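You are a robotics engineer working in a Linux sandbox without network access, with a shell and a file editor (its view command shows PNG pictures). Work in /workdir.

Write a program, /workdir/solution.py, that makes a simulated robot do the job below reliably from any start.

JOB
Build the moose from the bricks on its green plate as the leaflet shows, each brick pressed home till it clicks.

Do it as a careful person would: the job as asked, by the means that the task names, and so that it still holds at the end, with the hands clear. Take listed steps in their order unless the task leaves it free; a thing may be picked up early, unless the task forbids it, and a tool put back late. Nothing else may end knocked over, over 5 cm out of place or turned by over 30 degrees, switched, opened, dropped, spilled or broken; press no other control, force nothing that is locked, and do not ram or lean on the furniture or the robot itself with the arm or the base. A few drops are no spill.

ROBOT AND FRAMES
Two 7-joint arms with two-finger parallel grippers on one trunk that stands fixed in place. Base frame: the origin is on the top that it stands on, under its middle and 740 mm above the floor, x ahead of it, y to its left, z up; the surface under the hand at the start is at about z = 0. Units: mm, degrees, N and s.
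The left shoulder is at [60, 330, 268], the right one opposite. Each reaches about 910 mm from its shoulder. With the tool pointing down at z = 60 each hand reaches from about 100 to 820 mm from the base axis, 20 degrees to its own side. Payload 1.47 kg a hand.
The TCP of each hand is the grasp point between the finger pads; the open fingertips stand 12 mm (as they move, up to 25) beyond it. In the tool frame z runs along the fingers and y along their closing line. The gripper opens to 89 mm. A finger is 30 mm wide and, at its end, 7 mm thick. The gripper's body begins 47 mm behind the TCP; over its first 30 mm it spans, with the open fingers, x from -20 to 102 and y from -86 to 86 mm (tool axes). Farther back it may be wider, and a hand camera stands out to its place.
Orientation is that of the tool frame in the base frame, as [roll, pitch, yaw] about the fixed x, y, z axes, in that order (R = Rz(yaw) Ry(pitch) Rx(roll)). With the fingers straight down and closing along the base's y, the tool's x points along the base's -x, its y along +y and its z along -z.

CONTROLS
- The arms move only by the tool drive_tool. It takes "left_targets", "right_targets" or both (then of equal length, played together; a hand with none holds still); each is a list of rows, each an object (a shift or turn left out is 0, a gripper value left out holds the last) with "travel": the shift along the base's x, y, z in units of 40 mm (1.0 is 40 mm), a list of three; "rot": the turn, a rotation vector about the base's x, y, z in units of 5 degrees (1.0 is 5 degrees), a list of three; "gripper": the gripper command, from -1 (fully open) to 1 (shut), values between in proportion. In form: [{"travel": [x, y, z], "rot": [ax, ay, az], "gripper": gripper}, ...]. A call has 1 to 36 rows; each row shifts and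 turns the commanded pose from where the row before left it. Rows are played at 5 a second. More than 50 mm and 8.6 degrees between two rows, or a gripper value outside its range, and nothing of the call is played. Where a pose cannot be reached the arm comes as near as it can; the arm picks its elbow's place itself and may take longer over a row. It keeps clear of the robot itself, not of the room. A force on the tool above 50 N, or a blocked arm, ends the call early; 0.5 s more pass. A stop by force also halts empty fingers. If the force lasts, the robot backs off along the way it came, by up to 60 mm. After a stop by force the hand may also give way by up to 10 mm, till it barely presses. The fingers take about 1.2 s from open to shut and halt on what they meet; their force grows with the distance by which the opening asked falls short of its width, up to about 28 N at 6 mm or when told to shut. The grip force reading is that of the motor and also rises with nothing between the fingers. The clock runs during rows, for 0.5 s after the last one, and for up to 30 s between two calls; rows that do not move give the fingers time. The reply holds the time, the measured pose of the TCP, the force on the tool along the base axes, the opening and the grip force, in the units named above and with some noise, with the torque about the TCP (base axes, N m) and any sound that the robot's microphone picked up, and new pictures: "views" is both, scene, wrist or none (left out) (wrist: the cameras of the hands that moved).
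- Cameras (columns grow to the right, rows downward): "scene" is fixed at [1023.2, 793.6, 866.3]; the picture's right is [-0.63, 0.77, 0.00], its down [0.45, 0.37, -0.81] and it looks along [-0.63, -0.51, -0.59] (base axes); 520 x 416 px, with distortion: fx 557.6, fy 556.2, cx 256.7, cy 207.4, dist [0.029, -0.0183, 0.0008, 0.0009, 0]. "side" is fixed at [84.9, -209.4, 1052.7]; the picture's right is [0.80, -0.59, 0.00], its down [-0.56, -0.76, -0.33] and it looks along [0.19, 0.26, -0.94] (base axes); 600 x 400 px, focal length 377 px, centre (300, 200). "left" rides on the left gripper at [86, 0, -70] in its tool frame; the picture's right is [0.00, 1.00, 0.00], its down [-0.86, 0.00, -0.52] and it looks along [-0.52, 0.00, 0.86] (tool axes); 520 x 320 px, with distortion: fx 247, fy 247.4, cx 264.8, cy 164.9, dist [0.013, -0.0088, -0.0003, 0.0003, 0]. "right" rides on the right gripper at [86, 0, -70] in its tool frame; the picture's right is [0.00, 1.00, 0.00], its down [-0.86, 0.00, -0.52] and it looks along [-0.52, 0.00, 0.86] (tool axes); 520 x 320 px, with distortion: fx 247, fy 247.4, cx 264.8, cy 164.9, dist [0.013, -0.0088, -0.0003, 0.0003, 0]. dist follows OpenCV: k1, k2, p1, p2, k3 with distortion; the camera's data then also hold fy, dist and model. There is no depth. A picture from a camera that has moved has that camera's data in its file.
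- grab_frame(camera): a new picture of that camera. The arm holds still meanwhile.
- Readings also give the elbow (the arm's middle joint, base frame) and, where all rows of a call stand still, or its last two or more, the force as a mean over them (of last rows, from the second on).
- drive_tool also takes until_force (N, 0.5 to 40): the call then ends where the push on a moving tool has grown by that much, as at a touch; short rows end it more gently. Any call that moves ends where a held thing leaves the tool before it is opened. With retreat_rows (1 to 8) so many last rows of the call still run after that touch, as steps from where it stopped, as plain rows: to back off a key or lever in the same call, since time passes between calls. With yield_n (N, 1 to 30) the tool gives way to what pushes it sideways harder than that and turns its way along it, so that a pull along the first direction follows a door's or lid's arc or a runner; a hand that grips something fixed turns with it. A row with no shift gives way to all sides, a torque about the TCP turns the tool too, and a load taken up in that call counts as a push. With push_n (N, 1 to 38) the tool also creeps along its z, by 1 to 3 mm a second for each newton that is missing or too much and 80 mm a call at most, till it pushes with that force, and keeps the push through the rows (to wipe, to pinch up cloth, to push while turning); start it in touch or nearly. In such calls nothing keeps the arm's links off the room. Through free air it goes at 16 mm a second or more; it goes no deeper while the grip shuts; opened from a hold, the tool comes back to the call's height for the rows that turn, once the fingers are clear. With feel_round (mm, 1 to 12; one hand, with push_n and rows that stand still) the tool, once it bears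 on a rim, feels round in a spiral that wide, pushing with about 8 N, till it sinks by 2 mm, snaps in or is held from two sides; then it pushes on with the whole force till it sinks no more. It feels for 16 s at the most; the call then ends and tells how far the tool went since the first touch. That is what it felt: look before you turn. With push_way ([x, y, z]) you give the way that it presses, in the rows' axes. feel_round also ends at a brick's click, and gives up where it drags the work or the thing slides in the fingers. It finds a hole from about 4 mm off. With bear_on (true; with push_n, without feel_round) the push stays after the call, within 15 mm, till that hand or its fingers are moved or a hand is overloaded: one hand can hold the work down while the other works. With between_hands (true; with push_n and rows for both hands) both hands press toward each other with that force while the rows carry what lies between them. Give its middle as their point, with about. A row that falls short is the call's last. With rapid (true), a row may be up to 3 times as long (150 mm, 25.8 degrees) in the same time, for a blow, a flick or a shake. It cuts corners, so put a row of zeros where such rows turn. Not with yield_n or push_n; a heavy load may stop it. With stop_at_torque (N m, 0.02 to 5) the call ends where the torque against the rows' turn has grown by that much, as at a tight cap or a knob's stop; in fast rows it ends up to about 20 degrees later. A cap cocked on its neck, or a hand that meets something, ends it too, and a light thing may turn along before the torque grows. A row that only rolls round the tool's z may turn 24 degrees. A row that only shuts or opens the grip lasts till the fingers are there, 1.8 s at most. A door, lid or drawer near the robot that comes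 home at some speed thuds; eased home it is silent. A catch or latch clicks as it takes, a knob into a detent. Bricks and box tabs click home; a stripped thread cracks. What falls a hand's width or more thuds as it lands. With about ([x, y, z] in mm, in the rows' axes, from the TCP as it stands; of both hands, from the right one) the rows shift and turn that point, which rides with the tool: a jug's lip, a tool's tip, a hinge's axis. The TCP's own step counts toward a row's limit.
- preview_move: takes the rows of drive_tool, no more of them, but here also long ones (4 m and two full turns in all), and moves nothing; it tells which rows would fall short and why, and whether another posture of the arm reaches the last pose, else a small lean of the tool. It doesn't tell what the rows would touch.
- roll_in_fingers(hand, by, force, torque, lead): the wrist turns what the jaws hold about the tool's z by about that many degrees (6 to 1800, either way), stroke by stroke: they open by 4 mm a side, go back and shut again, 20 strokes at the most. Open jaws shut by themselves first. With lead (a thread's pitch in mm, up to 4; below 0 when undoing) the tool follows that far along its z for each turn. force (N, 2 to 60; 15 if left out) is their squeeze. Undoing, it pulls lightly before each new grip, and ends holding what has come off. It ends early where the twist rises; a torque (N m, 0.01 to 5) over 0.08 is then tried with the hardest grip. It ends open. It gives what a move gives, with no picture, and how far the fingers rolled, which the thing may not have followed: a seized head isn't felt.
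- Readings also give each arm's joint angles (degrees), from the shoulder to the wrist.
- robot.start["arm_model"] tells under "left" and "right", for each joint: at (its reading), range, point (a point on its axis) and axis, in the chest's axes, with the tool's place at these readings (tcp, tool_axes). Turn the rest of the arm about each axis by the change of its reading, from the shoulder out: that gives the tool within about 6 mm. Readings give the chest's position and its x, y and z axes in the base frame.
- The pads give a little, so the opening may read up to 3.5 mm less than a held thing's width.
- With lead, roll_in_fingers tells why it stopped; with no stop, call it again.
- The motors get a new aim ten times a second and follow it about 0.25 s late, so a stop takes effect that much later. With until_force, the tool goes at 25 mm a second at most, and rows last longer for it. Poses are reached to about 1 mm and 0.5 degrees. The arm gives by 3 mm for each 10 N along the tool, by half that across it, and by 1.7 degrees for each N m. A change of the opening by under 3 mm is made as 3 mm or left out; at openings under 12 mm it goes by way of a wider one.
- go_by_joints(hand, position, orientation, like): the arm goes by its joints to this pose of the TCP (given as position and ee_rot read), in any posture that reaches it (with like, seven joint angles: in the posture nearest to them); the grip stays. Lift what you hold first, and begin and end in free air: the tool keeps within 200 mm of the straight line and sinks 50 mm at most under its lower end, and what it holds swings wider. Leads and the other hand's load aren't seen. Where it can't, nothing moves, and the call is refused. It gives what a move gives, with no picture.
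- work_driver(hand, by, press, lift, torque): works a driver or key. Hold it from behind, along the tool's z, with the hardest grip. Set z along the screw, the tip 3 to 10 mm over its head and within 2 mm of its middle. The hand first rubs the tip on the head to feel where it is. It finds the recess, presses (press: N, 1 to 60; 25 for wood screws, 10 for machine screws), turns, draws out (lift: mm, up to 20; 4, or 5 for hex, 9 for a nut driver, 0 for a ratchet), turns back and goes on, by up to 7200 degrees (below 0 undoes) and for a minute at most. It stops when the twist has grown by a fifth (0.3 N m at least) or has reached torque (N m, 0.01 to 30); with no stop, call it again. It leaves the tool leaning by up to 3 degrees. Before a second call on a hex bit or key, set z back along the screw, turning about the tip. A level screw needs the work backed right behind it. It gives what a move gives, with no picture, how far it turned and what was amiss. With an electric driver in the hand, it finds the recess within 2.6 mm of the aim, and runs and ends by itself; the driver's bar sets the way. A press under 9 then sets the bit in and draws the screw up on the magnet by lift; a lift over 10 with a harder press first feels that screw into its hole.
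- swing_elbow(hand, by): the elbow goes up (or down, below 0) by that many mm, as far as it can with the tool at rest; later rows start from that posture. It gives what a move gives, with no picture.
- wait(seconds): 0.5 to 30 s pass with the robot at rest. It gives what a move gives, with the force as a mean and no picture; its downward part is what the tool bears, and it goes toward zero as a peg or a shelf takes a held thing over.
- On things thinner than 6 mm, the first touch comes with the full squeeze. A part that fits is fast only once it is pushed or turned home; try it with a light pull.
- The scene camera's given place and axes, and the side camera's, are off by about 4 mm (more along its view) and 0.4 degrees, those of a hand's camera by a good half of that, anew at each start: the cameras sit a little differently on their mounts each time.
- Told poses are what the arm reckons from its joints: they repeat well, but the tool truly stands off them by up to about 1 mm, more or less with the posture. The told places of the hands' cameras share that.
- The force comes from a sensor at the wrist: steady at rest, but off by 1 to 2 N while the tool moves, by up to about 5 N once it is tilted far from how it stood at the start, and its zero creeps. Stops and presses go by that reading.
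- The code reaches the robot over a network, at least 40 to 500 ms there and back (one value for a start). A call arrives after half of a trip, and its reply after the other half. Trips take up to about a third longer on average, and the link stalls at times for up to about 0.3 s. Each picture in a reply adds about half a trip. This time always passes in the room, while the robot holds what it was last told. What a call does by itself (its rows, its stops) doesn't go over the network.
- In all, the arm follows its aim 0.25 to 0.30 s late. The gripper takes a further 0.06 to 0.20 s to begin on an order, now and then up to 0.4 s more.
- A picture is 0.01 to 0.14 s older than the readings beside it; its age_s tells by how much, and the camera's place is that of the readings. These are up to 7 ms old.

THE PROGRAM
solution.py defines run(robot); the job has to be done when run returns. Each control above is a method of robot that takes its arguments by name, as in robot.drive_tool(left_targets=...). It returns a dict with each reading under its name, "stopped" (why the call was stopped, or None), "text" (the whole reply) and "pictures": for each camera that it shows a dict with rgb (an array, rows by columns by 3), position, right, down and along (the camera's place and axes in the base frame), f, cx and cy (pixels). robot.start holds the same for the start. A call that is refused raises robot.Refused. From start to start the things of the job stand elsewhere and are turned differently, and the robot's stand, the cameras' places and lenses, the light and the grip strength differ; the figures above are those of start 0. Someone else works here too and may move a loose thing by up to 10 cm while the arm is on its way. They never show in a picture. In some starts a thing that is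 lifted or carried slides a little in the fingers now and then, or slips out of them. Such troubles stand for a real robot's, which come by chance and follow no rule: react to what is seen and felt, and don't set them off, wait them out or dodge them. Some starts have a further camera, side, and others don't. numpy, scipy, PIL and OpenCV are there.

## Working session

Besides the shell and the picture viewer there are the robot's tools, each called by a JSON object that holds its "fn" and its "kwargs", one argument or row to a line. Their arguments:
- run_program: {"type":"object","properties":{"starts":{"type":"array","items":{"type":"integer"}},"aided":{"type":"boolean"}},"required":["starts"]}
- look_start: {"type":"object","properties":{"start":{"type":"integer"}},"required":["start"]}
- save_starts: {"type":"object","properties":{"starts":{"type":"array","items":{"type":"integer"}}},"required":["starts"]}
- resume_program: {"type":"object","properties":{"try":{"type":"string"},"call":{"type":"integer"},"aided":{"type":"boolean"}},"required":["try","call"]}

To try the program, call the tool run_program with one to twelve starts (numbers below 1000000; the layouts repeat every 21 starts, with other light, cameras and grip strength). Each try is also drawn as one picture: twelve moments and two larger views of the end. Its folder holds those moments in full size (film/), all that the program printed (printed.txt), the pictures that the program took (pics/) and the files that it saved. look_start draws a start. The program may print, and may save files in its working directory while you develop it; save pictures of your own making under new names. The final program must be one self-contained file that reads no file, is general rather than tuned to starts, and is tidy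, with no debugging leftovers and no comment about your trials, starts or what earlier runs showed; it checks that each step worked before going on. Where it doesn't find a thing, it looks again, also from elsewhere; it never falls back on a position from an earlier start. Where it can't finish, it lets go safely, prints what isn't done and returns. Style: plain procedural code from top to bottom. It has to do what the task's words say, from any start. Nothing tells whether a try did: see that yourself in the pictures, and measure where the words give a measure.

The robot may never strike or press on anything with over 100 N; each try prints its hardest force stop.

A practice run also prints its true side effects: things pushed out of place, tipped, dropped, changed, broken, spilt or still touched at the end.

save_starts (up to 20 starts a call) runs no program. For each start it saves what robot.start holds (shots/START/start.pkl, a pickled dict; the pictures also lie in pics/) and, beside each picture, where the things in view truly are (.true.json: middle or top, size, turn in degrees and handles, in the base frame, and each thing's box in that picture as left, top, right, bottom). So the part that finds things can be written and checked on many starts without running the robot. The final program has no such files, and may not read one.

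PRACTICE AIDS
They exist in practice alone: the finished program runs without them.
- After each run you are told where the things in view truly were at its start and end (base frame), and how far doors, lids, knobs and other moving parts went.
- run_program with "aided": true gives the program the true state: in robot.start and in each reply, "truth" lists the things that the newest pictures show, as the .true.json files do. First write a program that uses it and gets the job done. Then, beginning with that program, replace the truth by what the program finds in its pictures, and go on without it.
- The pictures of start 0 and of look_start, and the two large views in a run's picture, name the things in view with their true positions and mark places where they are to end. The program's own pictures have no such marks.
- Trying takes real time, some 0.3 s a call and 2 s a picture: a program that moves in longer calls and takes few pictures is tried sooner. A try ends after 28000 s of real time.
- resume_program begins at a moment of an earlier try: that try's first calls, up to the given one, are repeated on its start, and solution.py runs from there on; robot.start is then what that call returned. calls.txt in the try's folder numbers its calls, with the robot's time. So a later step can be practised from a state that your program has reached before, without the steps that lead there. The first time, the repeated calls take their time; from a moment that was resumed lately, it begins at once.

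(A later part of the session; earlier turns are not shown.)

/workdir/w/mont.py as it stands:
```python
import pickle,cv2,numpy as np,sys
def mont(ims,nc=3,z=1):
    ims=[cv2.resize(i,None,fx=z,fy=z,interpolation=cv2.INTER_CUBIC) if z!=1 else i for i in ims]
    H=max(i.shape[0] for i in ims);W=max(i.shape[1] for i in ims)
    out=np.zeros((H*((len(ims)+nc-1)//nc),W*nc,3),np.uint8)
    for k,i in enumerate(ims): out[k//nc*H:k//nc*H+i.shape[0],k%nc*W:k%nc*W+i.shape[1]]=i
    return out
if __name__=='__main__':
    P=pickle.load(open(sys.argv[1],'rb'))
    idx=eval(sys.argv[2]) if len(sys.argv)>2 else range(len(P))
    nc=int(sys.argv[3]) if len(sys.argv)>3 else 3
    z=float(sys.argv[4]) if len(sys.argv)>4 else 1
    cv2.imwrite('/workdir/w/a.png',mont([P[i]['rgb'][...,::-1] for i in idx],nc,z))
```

```bash
cd /workdir/runs && for s in 42 43 45 49 50 10; do echo "== $s"; f=018_start$s/log.txt; [ -f $f ] || f=018_start$s/printed.txt; awk '/^14 beige/{p=1} p' $f | grep -E "^1[4-8] |push|END|Not|pop|stopped" | cut -c1-260; done
```

```text
== 42
14 beige flat [ 277. -342. 9.] right 0.9 t 637.6 1179
  push 2.3/8 from [-0.9 -0.2] drift [1.2 0.3] [-1. 0.3]
  push 0.2/5(0.04) -1.5/8(0.02) CLICK from [-1.2 -0.5] drift [ 1.1 -0.8] [0.1 0. ]
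15 beige slope [332. 165. 9.] left 0.5 t 679.4 1244
  push 1.7/4(-0.12) 1.2/9(-0.08) from [-0.9 -0.2] drift [0.5 0.1] [-1. 1.]
   ['heard: pop']
  push -0.8/2(0.03) -1.4/9(-0.05) CLICK from [-1.5 0.6] drift [0.8 0.6] [-0.8 1.3]
16 beige slope [414. 427. 9.] left -0.1 t 737.4 1320
   ['heard: pop']
  push 2.1/7(0.06) 1.8/9(0.05) -0.1/7(0.09) POP from [-0.7 0.3] drift [ 0.2 -0.7] [-3.4 -2.8]
  push 1.0/4(-0.15) CLICK 0.5/9(-0.18) -0.9/13(-0.15) -1.9/17(0.19) CLICK -2.1/23(0.08) CLICK from [-1. 0.1] drift [0.7 0. ] [-1.9 1.7]
17 beige round [279. 235. 9.] left -0.9 t 788.1 1418
  push 3.2/3(0.03) 2.4/4(0.06) 1.9/4(0.05) 1.9/4(0.02) 0.9/4(-0.00) from [-0.6 0.2] drift [0.7 0.4] [ 0.3 -0.4]
18 beige round [199. 196. 9.] left 0.5 t 815.7 1467
  push 2.4/1(-0.11) 1.5/4(-0.08) from [-0.9 0.3] drift [0. 0.3] [-1.9 0.4]
  push 0.5/4(0.12) -0.6/9(-0.01) CLICK, CLICK from [-1. 0.6] drift [1. 0.] [-1.1 0.8]
END built 19 joints 19 clock 865.5 real 1527 cpu 68 MB 266
== 43
14 beige flat [ 211. -508. 9.] right -0.6 t 752.9 1266
  push 4.5/12 4.2/17 2.0/19 from [-0.1 0.2] drift [ 0.2 -0.6] [ 0.7 -0.8]
  push 2.2/7(0.03) 0.3/10(0.07) CLICK from [0.5 0.2] drift [-0.1 -0.8] [ 0.9 -0.9]
15 beige slope [ 97. -30. 0.] None t 792.7 1336
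15 beige slope [315. 80. 9.] left 0.6 t 823.0 1370
   ['heard: pop']
  push 3.3/6(0.01) 2.8/9(-0.04) 2.0/9(-0.07) POP from [-0.3 -0.3] drift [0.9 0.5] [ 1.8 -0.6]
  push 0.8/4(0.07) 0.4/10(0.06) CLICK from [-0.3 -0.4] drift [0.1 0.7] [-0.1 1.6]
16 beige slope [362. 246. 9.] left 0.1 t 866.4 1434
   ['heard: pop']
  push 2.8/7(0.01) 1.9/8(-0.01) POP from [-0.2 -0.3] drift [-0.1 0. ] [ 0.4 -0.3]
  push 2.8/7(-0.07) CLICK 2.0/12(-0.04) 0.9/15(-0.04) -0.6/19(-0.01) -1.4/24(-0.02) CLICK, CLICK from [ 0.1 -0.6] drift [-0.5 0.7] [0.1 2.5]
17 beige round [174. -14. 9.] right -1.2 t 928.6 1521
  push 3.4/2(0.03) 2.6/3(0.01) 2.4/3(-0.04) 1.3/4(-0.06) from [-0.3 -0.2] drift [-0.2 0.1] [ 1.4 -0.1]
18 beige round [138. 47. 8.] None t 956.3 1558
18 beige round [339. 61. 17.] None t 976.9 1582
18 beige round [345. 65. 9.] right -1.7 t 1010.5 1618
  push 4.2/5(0.04) 4.1/5(0.03) 3.7/6(0.03) from [0.3 0.1] drift [-0.9 0.1] [-0.3 -0.9]
   ['heard: pop']
  push 3.9/5(0.09) POP from [0.1 0.3] drift [ 0.2 -0.5] [-0.6 -0.4]
  push 3.0/4(0.03) 0.9/4(0.03) from [-0. -0.] drift [-1. -0.3] [ 0.3 -0.2]
  push 0.8/4(0.05) CLICK -0.0/9(0.15) CLICK -0.9/14(0.14) CLICK from [-0.4 -0. ] drift [-0.2 -0.2] [-0.1 -1.5]
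END built 19 joints 19 clock 1065.0 real 1700 cpu 88 MB 266
== 45
14 beige flat [ 335. -263. 9.] right -0.3 t 727.1 1228
  push 3.0/7 1.8/10 from [ 0.1 -0.2] drift [0. 0.] [ 0.1 -2.2]
  push 1.7/6(0.06) 1.2/9(0.06) -0.2/11(0.08) CLICK from [-0.1 -0.2] drift [-0.3 -0.4] [ 0.6 -0.8]
15 beige slope [401. 407. 9.] left 1.9 t 766.4 1287
  push 3.0/5(-0.01) 2.6/8(-0.03) 0.3/8(0.01) from [0.3 0.1] drift [ 0.4 -0.1] [ 3.4 -1.4]
16 beige slope [288. 254. 9.] left 1.1 t 791.0 1326
   ['heard: pop']
  push 3.5/4(-0.02) 1.7/9(0.06) POP from [ 0.2 -0.3] drift [-0.5 0.1] [-0.4 0.3]
  push 1.9/6(-0.07) 1.5/10(0.05) -0.2/13(0.13) CLICK -0.8/18(0.12) CLICK -0.8/25(0.28) CLICK from [0.5 0.5] drift [-0.1 0.2] [-1.3 2.3]
17 beige round [128. 453. 0.] None t 833.5 1391
17 beige round [346. 320. 9.] left -2.7 t 854.7 1416
  push 3.9/2(-0.02) 3.5/5(-0.05) 3.5/5(-0.06) 3.5/5(-0.06) 3.4/6(-0.05) from [-0.4 -0.1] drift [0.4 0.3] [1.5 0.7]
   ['heard: pop']
  push 3.1/1(-0.05) 1.8/3(-0.01) 0.3/4(0.05) from [-0. -0.3] drift [0. 0.5] [ 1. -0.1]
18 beige round [97. 77. 0.] right 0.5 t 890.5 1475
  push 3.6/2(-0.01) CLICK 2.2/3(-0.00) 0.6/3(0.04) from [0.1 0.3] drift [-0.7 -0.2] [-0.2 -0.5]
  push 0.4/3(0.00) -0.0/7(-0.04) -0.5/11(-0.03) CLICK from [0. 0.1] drift [ 0.1 -0.4] [ 1.2 -0.8]
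END built 19 joints 19 clock 932.0 real 1527 cpu 100 MB 265
== 49
14 beige flat [149. -75. 0.] left -0.2 t 567.2 1064
  push 3.3/9 2.9/13 2.6/21 2.6/24 from [-0.2 0.3] drift [ 0. -0.3] [-1.5 1. ]
  push 2.2/7(0.10) 0.1/10(0.13) CLICK from [-0. -0.2] drift [-0.3 0.6] [-0.5 -0.5]
15 beige slope [ 288. -258. 9.] right 0.5 t 609.8 1139
   ['heard: pop']
  push 3.0/6(0.05) 1.6/8(0.01) 1.3/9(0.03) POP from [-0.2 -0.2] drift [ 0.8 -0.2] [ 1.3 -0.4]
  push 0.8/4(0.08) -0.2/9(0.07) CLICK from [-0.2 0.3] drift [-0.1 -0.8] [-0.1 -1.9]
16 beige slope [379. 379. 9.] left 0.6 t 646.9 1195
   ['heard: pop']
  push 3.4/5(0.02) 1.6/8(0.05) 0.4/8(-0.00) POP from [-0.1 0.3] drift [-0.3 -0.3] [-0.1 -0.2]
   ['heard: click, pop']
  push 1.5/4(-0.04) CLICK, POP from [-0.1 -0. ] drift [0.5 0. ] [1.9 0.1]
  push 1.6/5(0.01) 0.9/10(0.05) CLICK 0.1/14(-0.02) CLICK -0.4/18(0.11) -1.1/25(0.38) CLICK from [-0.5 -0.2] drift [-0.7 0.4] [-3.2 0.9]
17 beige round [249. 436. 9.] left -1.4 t 693.8 1276
  push 4.3/3(0.05) 4.2/5(0.04) 4.1/5(0.03) 4.1/5(0.05) 4.0/6(-0.04) from [-0.2 -0.2] drift [0.5 0.1] [ 2.3 -0.4]
  push 2.9/3(-0.03) 2.6/4(-0.01) 0.5/4(-0.03) from [0.2 0. ] drift [-0.1 -0.2] [0.2 0.7]
18 beige round [226. 172. 9.] left -1.3 t 725.9 1333
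  push 4.3/5(0.07) 4.2/6(0.04) from [-0.4 -0. ] drift [ 0.5 -0.2] [-0.2 0.7]
  push 4.1/4(0.01) 4.1/6(0.03) 4.1/8(0.07) from [-0.4 0.1] drift [ 0.2 -0.3] [-1.4 -0.4]
   ['heard: pop']
  push 4.0/5(0.09) POP from [ 0. -0.] drift [-0.2 -0.3] [-1.3 0.7]
  push 4.0/3(0.01) 3.9/8(0.03) from [ 0.3 -1.2] drift [0.1 0.1] [-0.9 1. ]
  push 2.8/3(0.02) 1.4/3(0.03) from [-0.6 -0.8] drift [-0.4 0.6] [-0.3 0.6]
  push 0.9/4(0.02) 0.1/7(-0.01) CLICK -0.8/12(0.07) CLICK, CLICK from [-0.1 -0.6] drift [-0.3 0.4] [0. 0.8]
END built 19 joints 19 clock 787.7 real 1439 cpu 65 MB 266
== 50
14 beige flat [ 337. -344. 9.] right -1.6 t 726.0 1166
  push 2.8/7 2.5/12 2.3/18 from [-0.8 0.3] drift [ 0.3 -0.1] [-1.4 -1.8]
  push 2.9/8(0.08) 0.8/9(-0.05) 0.6/15(0.08) CLICK from [-0.1 -0.3] drift [0.6 0. ] [0. 0.3]
15 beige slope [293. 161. 9.] left -0.3 t 769.6 1232
   ['heard: pop']
  push 3.1/6(0.03) 2.6/9(0.04) 1.8/8(-0.11) POP from [ 0.1 -0.3] drift [0.4 0.3] [ 2.4 -0.8]
  push 0.8/4(0.02) CLICK from [-0.2 0.3] drift [-0.2 0.5] [-1. 0.4]
16 beige slope [437. 257. 9.] left -0.2 t 801.7 1276
  push 2.7/7(-0.05) 1.3/8(-0.09) from [-0.3 0.3] drift [-0.2 0.1] [-1.6 0.8]
  push 1.9/7(-0.09) 0.9/12(0.02) -0.2/16(0.22) CLICK -1.1/21(0.20) -1.5/27(0.27) -2.2/32(0.28) CLICK from [ 0.4 -0.1] drift [-0.3 0.9] [-2.8 3.1]
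17 beige round [298. 422. 0.] None t 841.6 1342
17 beige round [345. 170. 9.] left -2.4 t 863.4 1367
  push 2.7/4(-0.01) 2.7/4(-0.01) 2.7/4(-0.02) 1.5/4(-0.01) 1.3/4(-0.03) from [ 0.2 -0. ] drift [0.1 0. ] [-0.2 -0.5]
18 beige round [217. 54. 9.] left -1.8 t 894.9 1408
  push 3.1/3(0.03) 2.8/4(-0.08) 1.4/3(0.03) from [-0.3 0.5] drift [ 0.1 -0.1] [ 0.2 -1.5]
  push 1.2/4(-0.05) -0.1/9(0.03) CLICK -0.6/13(0.13) CLICK from [0. 0.1] drift [0.2 0.6] [-1.6 1.2]
END built 19 joints 19 clock 936.7 real 1460 cpu 83 MB 265
== 10
14 beige flat [ 3. -133. 0.] left 0.7 t 530.7 891
  push 2.6/8 2.1/14 from [-0.4 -0. ] drift [ 0.2 -0.1] [-1.3 1.8]
  push 1.9/8(0.04) -0.1/9(0.03) CLICK from [-0.6 -0.3] drift [0.2 0.1] [0.1 0.1]
15 beige slope [349. 365. 9.] left -0.5 t 565.3 943
   ['heard: pop']
  push 3.1/4(0.02) 2.1/8(0.04) 0.6/8(0.01) POP from [ 0.1 -0.2] drift [0.7 0.1] [1.6 1.1]
  push 1.0/5(0.06) -0.1/10(0.10) CLICK from [-0.2 -0.7] drift [-0.2 0.3] [-0.9 1.8]
16 beige slope [ 210. -182. 9.] left -0.6 t 598.3 992
   ['heard: pop']
  push 3.2/6(-0.01) 2.4/9(-0.02) 0.8/9(-0.03) POP from [-0.2 0.8] drift [-0.9 -0.6] [-0.9 -1.9]
  push 2.6/7(-0.06) 1.9/10(-0.00) CLICK 0.7/15(0.04) -1.0/19(0.05) CLICK -1.2/24(0.22) -1.6/30(0.18) CLICK from [-0.6 0. ] drift [0.4 0. ] [0.3 1.7]
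17 beige round [162. -20. 9.] left -1.8 t 636.1 1063
  push 4.2/2(-0.03) 3.9/6(0.03) from [ 0.4 -0.1] drift [0.1 0. ] [0.5 1.2]
  push 4.4/4(0.00) 4.3/6(0.03) from [0.2 0.1] drift [0.2 0.4] [0.7 0.6]
  push 2.9/2(-0.01) 1.0/4(0.02) from [0.3 0.2] drift [-0.4 0.3] [0.3 0.3]
18 beige round [-18. 118. 0.] right 0.2 t 672.8 1121
  push 2.9/3(0.01) 2.4/4(-0.03) 2.0/4(0.01) 1.5/5(-0.04) 0.8/4(0.00) from [-0.6 -0.1] drift [-0.7 -0.4] [-0.7 -0.2]
  push 0.7/4(-0.07) -0.5/8(-0.01) CLICK -1.0/13(0.11) -1.5/18(0.06) -2.3/24(0.07) -2.3/24r(0.09) -2.3/24r(-0.06) -2.7/26r(0.03) -4.1/21r(-0.60) from [ 0.1 -0.1] drift [ 1.7 -0.9] [5. 1.3]
  push 0.7/3(0.19) -0.1/9(0.34) -0.6/15(0.25) -1.1/18(0.16) -1.5/26(0.23) -1.5/24r(0.10) -1.3/23r(-0.24) -1.8/28r(0.03) -1.7/26r(0.09) -1.5/25r(-0.13) -1.9/27r(-0.05) from [-0.2 0.4] drift [ 0.9 -0.1] [ 0.5 -2.7]
  push 0.2/2(-0.00) 0.1/10(0.02) -0.1/18(0.12) -0.1/23(0.11) -0.1/29(0.21) -0.2/34r(0.21) -0.1/33r(-0.03) -0.1/32r(0.18) 0.1/32r(0.30) -0.2/35r(0.21) -0.1/35r(0.20) from [-0.5 -0.1] drift [ 0.3 -1.1] [-1.5 -5.1]
  push -0.1/4(0.06) -0.2/12(0.12) -0.3/20(0.21) -0.4/27(0.14) -0.4/30(0.15) -0.5/30r(0.15) -0.5/30r(0.10) -0.4/35r(0.27) -0.4/34r(0.31) -0.4/33r(0.19) -0.4/34r(0.14) from [-0.5 -0.3] drift [ 0.3 -0.1] [0.6 0.5]
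  push 0.4/4(0.13) -0.3/10(0.21) -0.5/14(0.16) -0.7/19(0.23) -1.6/24(0.20) -1.9/26r(0.12) CLICK from [-0.2 0.5] drift [-0.3 -0.1] [-0.9 1.3]
END built 19 joints 19 clock 806.4 real 1385 cpu 55 MB 266
```

```bash
cd /workdir/runs && grep -h "push" 019_start*/log.txt | cut -c1-200; echo; f=018_start53/log.txt; [ -f $f ] || f=018_start53/printed.txt; tail -32 $f | cut -c1-220
```

```text
  push 3.8/14 3.5/22 1.1/24 0.4/31 CLICK from [0.2 0.1] drift [-0.5 -0.6] [-3. -4.2]
  push 1.8/3 0.1/3 -0.5/5 CLICK from [-0.6 -0.2] drift [ 0.1 -0.1] [-0.1 0.5]
  push 2.4/3(0.04) 0.6/3(-0.03) -0.5/8(0.02) -0.6/8r(0.02) CLICK from [-0.6 -1.1] drift [-0.6 -0.6] [-2.6 -0.7]
  push 3.0/10 2.9/14 2.7/19 0.6/23 0.4/28 -1.1/29 CLICK from [ 0. -0.1] drift [-0.1 -0.1] [-0.1 -0.7]
  push 2.5/2 -0.2/2 CLICK from [0.4 0.3] drift [-0.4 0.7] [ 1.2 -1.1]
  push 4.2/4(-0.08) 2.7/4(-0.08) 1.4/5(-0.06) CLICK from [1. 1.6] drift [-0.6 -0.1] [ 0.6 -1.7]
  push 3.0/9 2.9/16 2.7/22 2.3/25 -0.3/28 CLICK from [-0.9 0.2] drift [0.9 0.2] [-1.2 2.9]
  push 3.7/5 3.6/8 from [ 0.7 -0.3] drift [ 0.9 -0.6] [-0.1 0.5]
  push 3.3/2(0.01) 3.3/8(0.00) from [-0.3 -0.9] drift [-0.2 0.3] [-0.9 1.2]
  push 3.6/12 3.5/18 3.1/25 0.8/25 -0.0/32 CLICK from [ 0. -0.2] drift [0.1 0. ] [-2.2 1.8]
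  push 2.8/1 -0.1/3 -0.1/7 CLICK from [-1.6 0.4] drift [-0.2 0.6] [-1. 0.]
  push 4.8/7(0.02) from [0.7 1.5] drift [ 0.6 -1. ] [-0.8 1.8]
  push 3.2/11 3.1/16 3.0/21 2.6/26 -0.1/28 CLICK from [ 0.4 -0.2] drift [-0.6 0.3] [-1.8 2.3]
  push 2.4/1 0.0/2 -0.2/10 CLICK from [-0.9 0.2] drift [ 0. -0.4] [-1.9 -2.4]
  push 2.4/2(-0.02) 0.4/3(0.01) -0.8/5(-0.04) CLICK from [ 0.1 -1. ] drift [-0.6 -0.9] [-0.5 0.3]
  push 4.1/10 3.9/18 3.7/22 1.6/23 1.2/28 -0.0/32 CLICK from [-0. 0.4] drift [ 0.4 -0.4] [-0.4 2.2]
  push 3.1/1 2.8/6 2.8/6 2.7/7 from [ 0.8 -0.5] drift [0.6 0. ] [ 0.4 -0.2]
  push 2.4/2(-0.02) 1.1/4(0.02) -0.5/4(-0.03) CLICK from [-0.5 0.8] drift [-0.2 0.5] [ 0.4 -1.5]

  loose 17 [('2x2', [88, -153, 0], 1.0, 0.45)] missing []
   no l [484 -87 32 -33 0 0 0] 0 row 14: meet the other arm; short by 20.0 mm and 3.0 de
   no l [484 -87 32 57 0 0 0] 0 row 15: meet the other arm; short by 23.0 mm and 1.0 de
1 grey 2x2 [ 88. -153. 0.] right 0.9 t 871.2 1071
  seen [-0.2 -0.2 -0.1 -0. 0. -0.2] 0.47 54 v103 err [0.6, -0.2, -0.4] -0.4 True []
  missed right [ 0.5 0.8 45.2 0.2 0.1 0.2] ["right hand out of reach, approached as far as the arm can: row 1 (row 1: the arm would meet the robot's body; short by 22.0 mm and 0.0 degrees)"]
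  loose 17 [('2x2', [88, -153, 0], 1.0, 0.44), ('round', [64, -17, 8], -0.0, 0.11)] missing []
   no l [484 -87 32 -33 0 0 0] 0 row 14: meet the other arm; short by 20.0 mm and 3.0 de
   no l [484 -87 32 57 0 0 0] 0 row 14: meet the other arm; short by 23.0 mm and 1.0 de
1 grey 2x2 [ 88. -153. 0.] right 0.9 t 914.8 1115
  seen [-0.1 0.1 -0.1 -0. 0. -0.2] 0.48 55 v107 err [0.5, 0.1, -0.4] -0.5 True []
  missed right [ 0.1 0.1 44.9 0.2 -0.2 0.2] ["right hand out of reach, approached as far as the arm can: row 1 (row 1: the arm would meet the robot's body; short by 22.0 mm and 0.0 degrees)"]
  loose 17 [('2x2', [88, -153, 0], 1.0, 0.45)] missing []
   no l [484 -87 32 -33 0 0 0] 0 row 14: meet the other arm; short by 20.0 mm and 3.0 de
   no l [484 -87 32 57 0 0 0] 0 row 15: meet the other arm; short by 23.0 mm and 1.0 de
1 grey 2x2 [ 88. -153. 0.] right 0.9 t 958.6 1159
  seen [ 0. 0. -0.1 -0. 0. -0. ] 0.48 55 v111 err [0.7, -0.0, -0.4] -0.3 True []
  missed right [-0.1 -0.5 45.8 0.3 0.2 -0.1] ["right hand out of reach, approached as far as the arm can: row 1 (row 1: the arm would meet the robot's body; short by 46.0 mm and 0.0 degrees)"]
  loose 17 [('2x2', [88, -153, 0], 1.0, 0.43)] missing []
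   no l [484 -87 32 -32 0 0 0] 0 row 14: meet the other arm; short by 20.0 mm and 3.0 de
   no l [484 -87 32 58 0 0 0] 0 row 14: meet the other arm; short by 23.0 mm and 1.0 de
1 grey 2x2 [ 88. -153. 0.] right 0.9 t 1003.4 1203
  seen [-0.1 -0.2 -0.1 -0. 0. -0.1] 0.49 55 v115 err [0.6, -0.2, -0.4] -0.3 True []
  missed right [ 0.9 -0.1 45.7 0.1 0.3 -0.1] ["right hand out of reach, approached as far as the arm can: row 1 (row 1: the arm would meet the robot's body; short by 46.0 mm and 0.0 degrees)"]
  loose 17 [('2x2', [88, -153, 0], 1.0, 0.45)] missing []
   no l [484 -87 32 -33 0 0 0] 0 row 14: meet the other arm; short by 20.0 mm and 3.0 de
   no l [484 -87 32 57 0 0 0] 0 row 15: meet the other arm; short by 23.0 mm and 1.0 de
1 grey 2x2 [ 88. -153. 0.] right 0.9 t 1047.2 1246
  seen [-0.3 -0.1 -0.1 -0. 0. -0.1] 0.50 57 v119 err [0.4, -0.1, -0.4] -0.4 True []
  missed right [-0.5 -0.1 45.6 0.3 -0.1 0.1] ["right hand out of reach, approached as far as the arm can: row 1 (row 1: the arm would meet the robot's body; short by 46.0 mm and 0.0 degrees)"]
  loose 17 [('2x2', [88, -153, 0], 1.0, 0.42)] missing []
END built 1 joints 1 clock 1091.5 real 1288 cpu 147 MB 265
```

```bash
cd /workdir/runs && f=018_start62/log.txt; [ -f $f ] || f=018_start62/printed.txt; awk '/ 83\. /{p=1} p' $f | head -70 | cut -c1-200; ls 018_start62/cp | tail -5; cat ../w/dev.py | head -60
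```

```text
00923.8_step16.pkl
00956.5_step16.pkl
00986.4_step16.pkl
01016.1_step16.pkl
01046.2_step16.pkl
import pickle,sys,json,glob,cv2,numpy as np
sys.path.insert(0,'/workdir/w')
from mont import mont
import vis as V
from vis import *
def fixed_boxes():
    b=[box(pose(),(10,s*330-50,0),(110,s*330+50,330)) for s in (1,-1)]
    b+=[box(pose(),(-50,-50,0),(50,50,42)),box(pose(),(-115,-28,40),(70,28,97)),rod(np.array([0,0,90.]),np.array([-150,0,620.]),20)]
    return b
def load(s):
    P=pickle.load(open(f'/workdir/runs/{9 if s<12 else 10:03d}_start{s}/p.pkl','rb'))
    vs=[]
    for i,p in enumerate(P):
        o=P[i^1]; ot=pose(*o['tcp'])
        vs.append(screened(make_view(p,p['hand'],pose(*p['tcp'])),hand_boxes(pose(*p['tcp']),p['width'])[:6]+STAND+hand_boxes(ot,o['width'])))
    return vs
NAME={'two-by-two brick':'2x2','two-by-three brick':'2x3','two-by-four brick':'2x4','two-by-six brick':'2x6','two-by-six building plate':'flat','two-by-two sloped brick':'slope','two-by-three sloped brick':'long slope','base plate':'plate'}
def truth(s):
    th={}
    for f in glob.glob(f'/workdir/shots/{s}/pics/*.true.json'):
        for t in json.load(open(f))['things']: th[(t['name'],tuple(t['centre']))]=t
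    out=[]
    for k,t in sorted(th.items()):
        c,n=t['name'].split(' ',1)
        if n not in NAME: continue
        sh=NAME[n]; h=(SHAPES[sh]['height']+STUD_HIGH)/2
        z=t['foot_top_z'][0] if t['tilt']==0 else t['centre'][2]-h
        out.append(dict(shape=sh,colour=c,tilt=t['tilt'],centre=np.array(t['centre']),pose=pose([*t['centre'][:2],z],turn(Z*t['yaw']))))
    return out
def crop(view,edges,frame,half=40,z=4,boxes=(),centre=None,gamma=.7):
    c=project(view,frame[:3,3]+Z*10 if centre is None else centre)[0]
    M=np.array([[z,0,-z*(c[0]-half)],[0,z,-z*(c[1]-half)]],float)
    im=cv2.warpAffine(((view['rgb'][...,::-1]/255)**gamma*255).astype(np.uint8),M,(int(2*half*z),)*2,flags=cv2.INTER_CUBIC)
    if edges is not None:
        for u in outline(view,edges,frame,boxes)[1]@M[:,:2].T+M[:,2]: cv2.circle(im,(int(round(u[0]*16)),int(round(u[1]*16))),14,(255,0,255),-1,cv2.LINE_AA,4)
    return im
```

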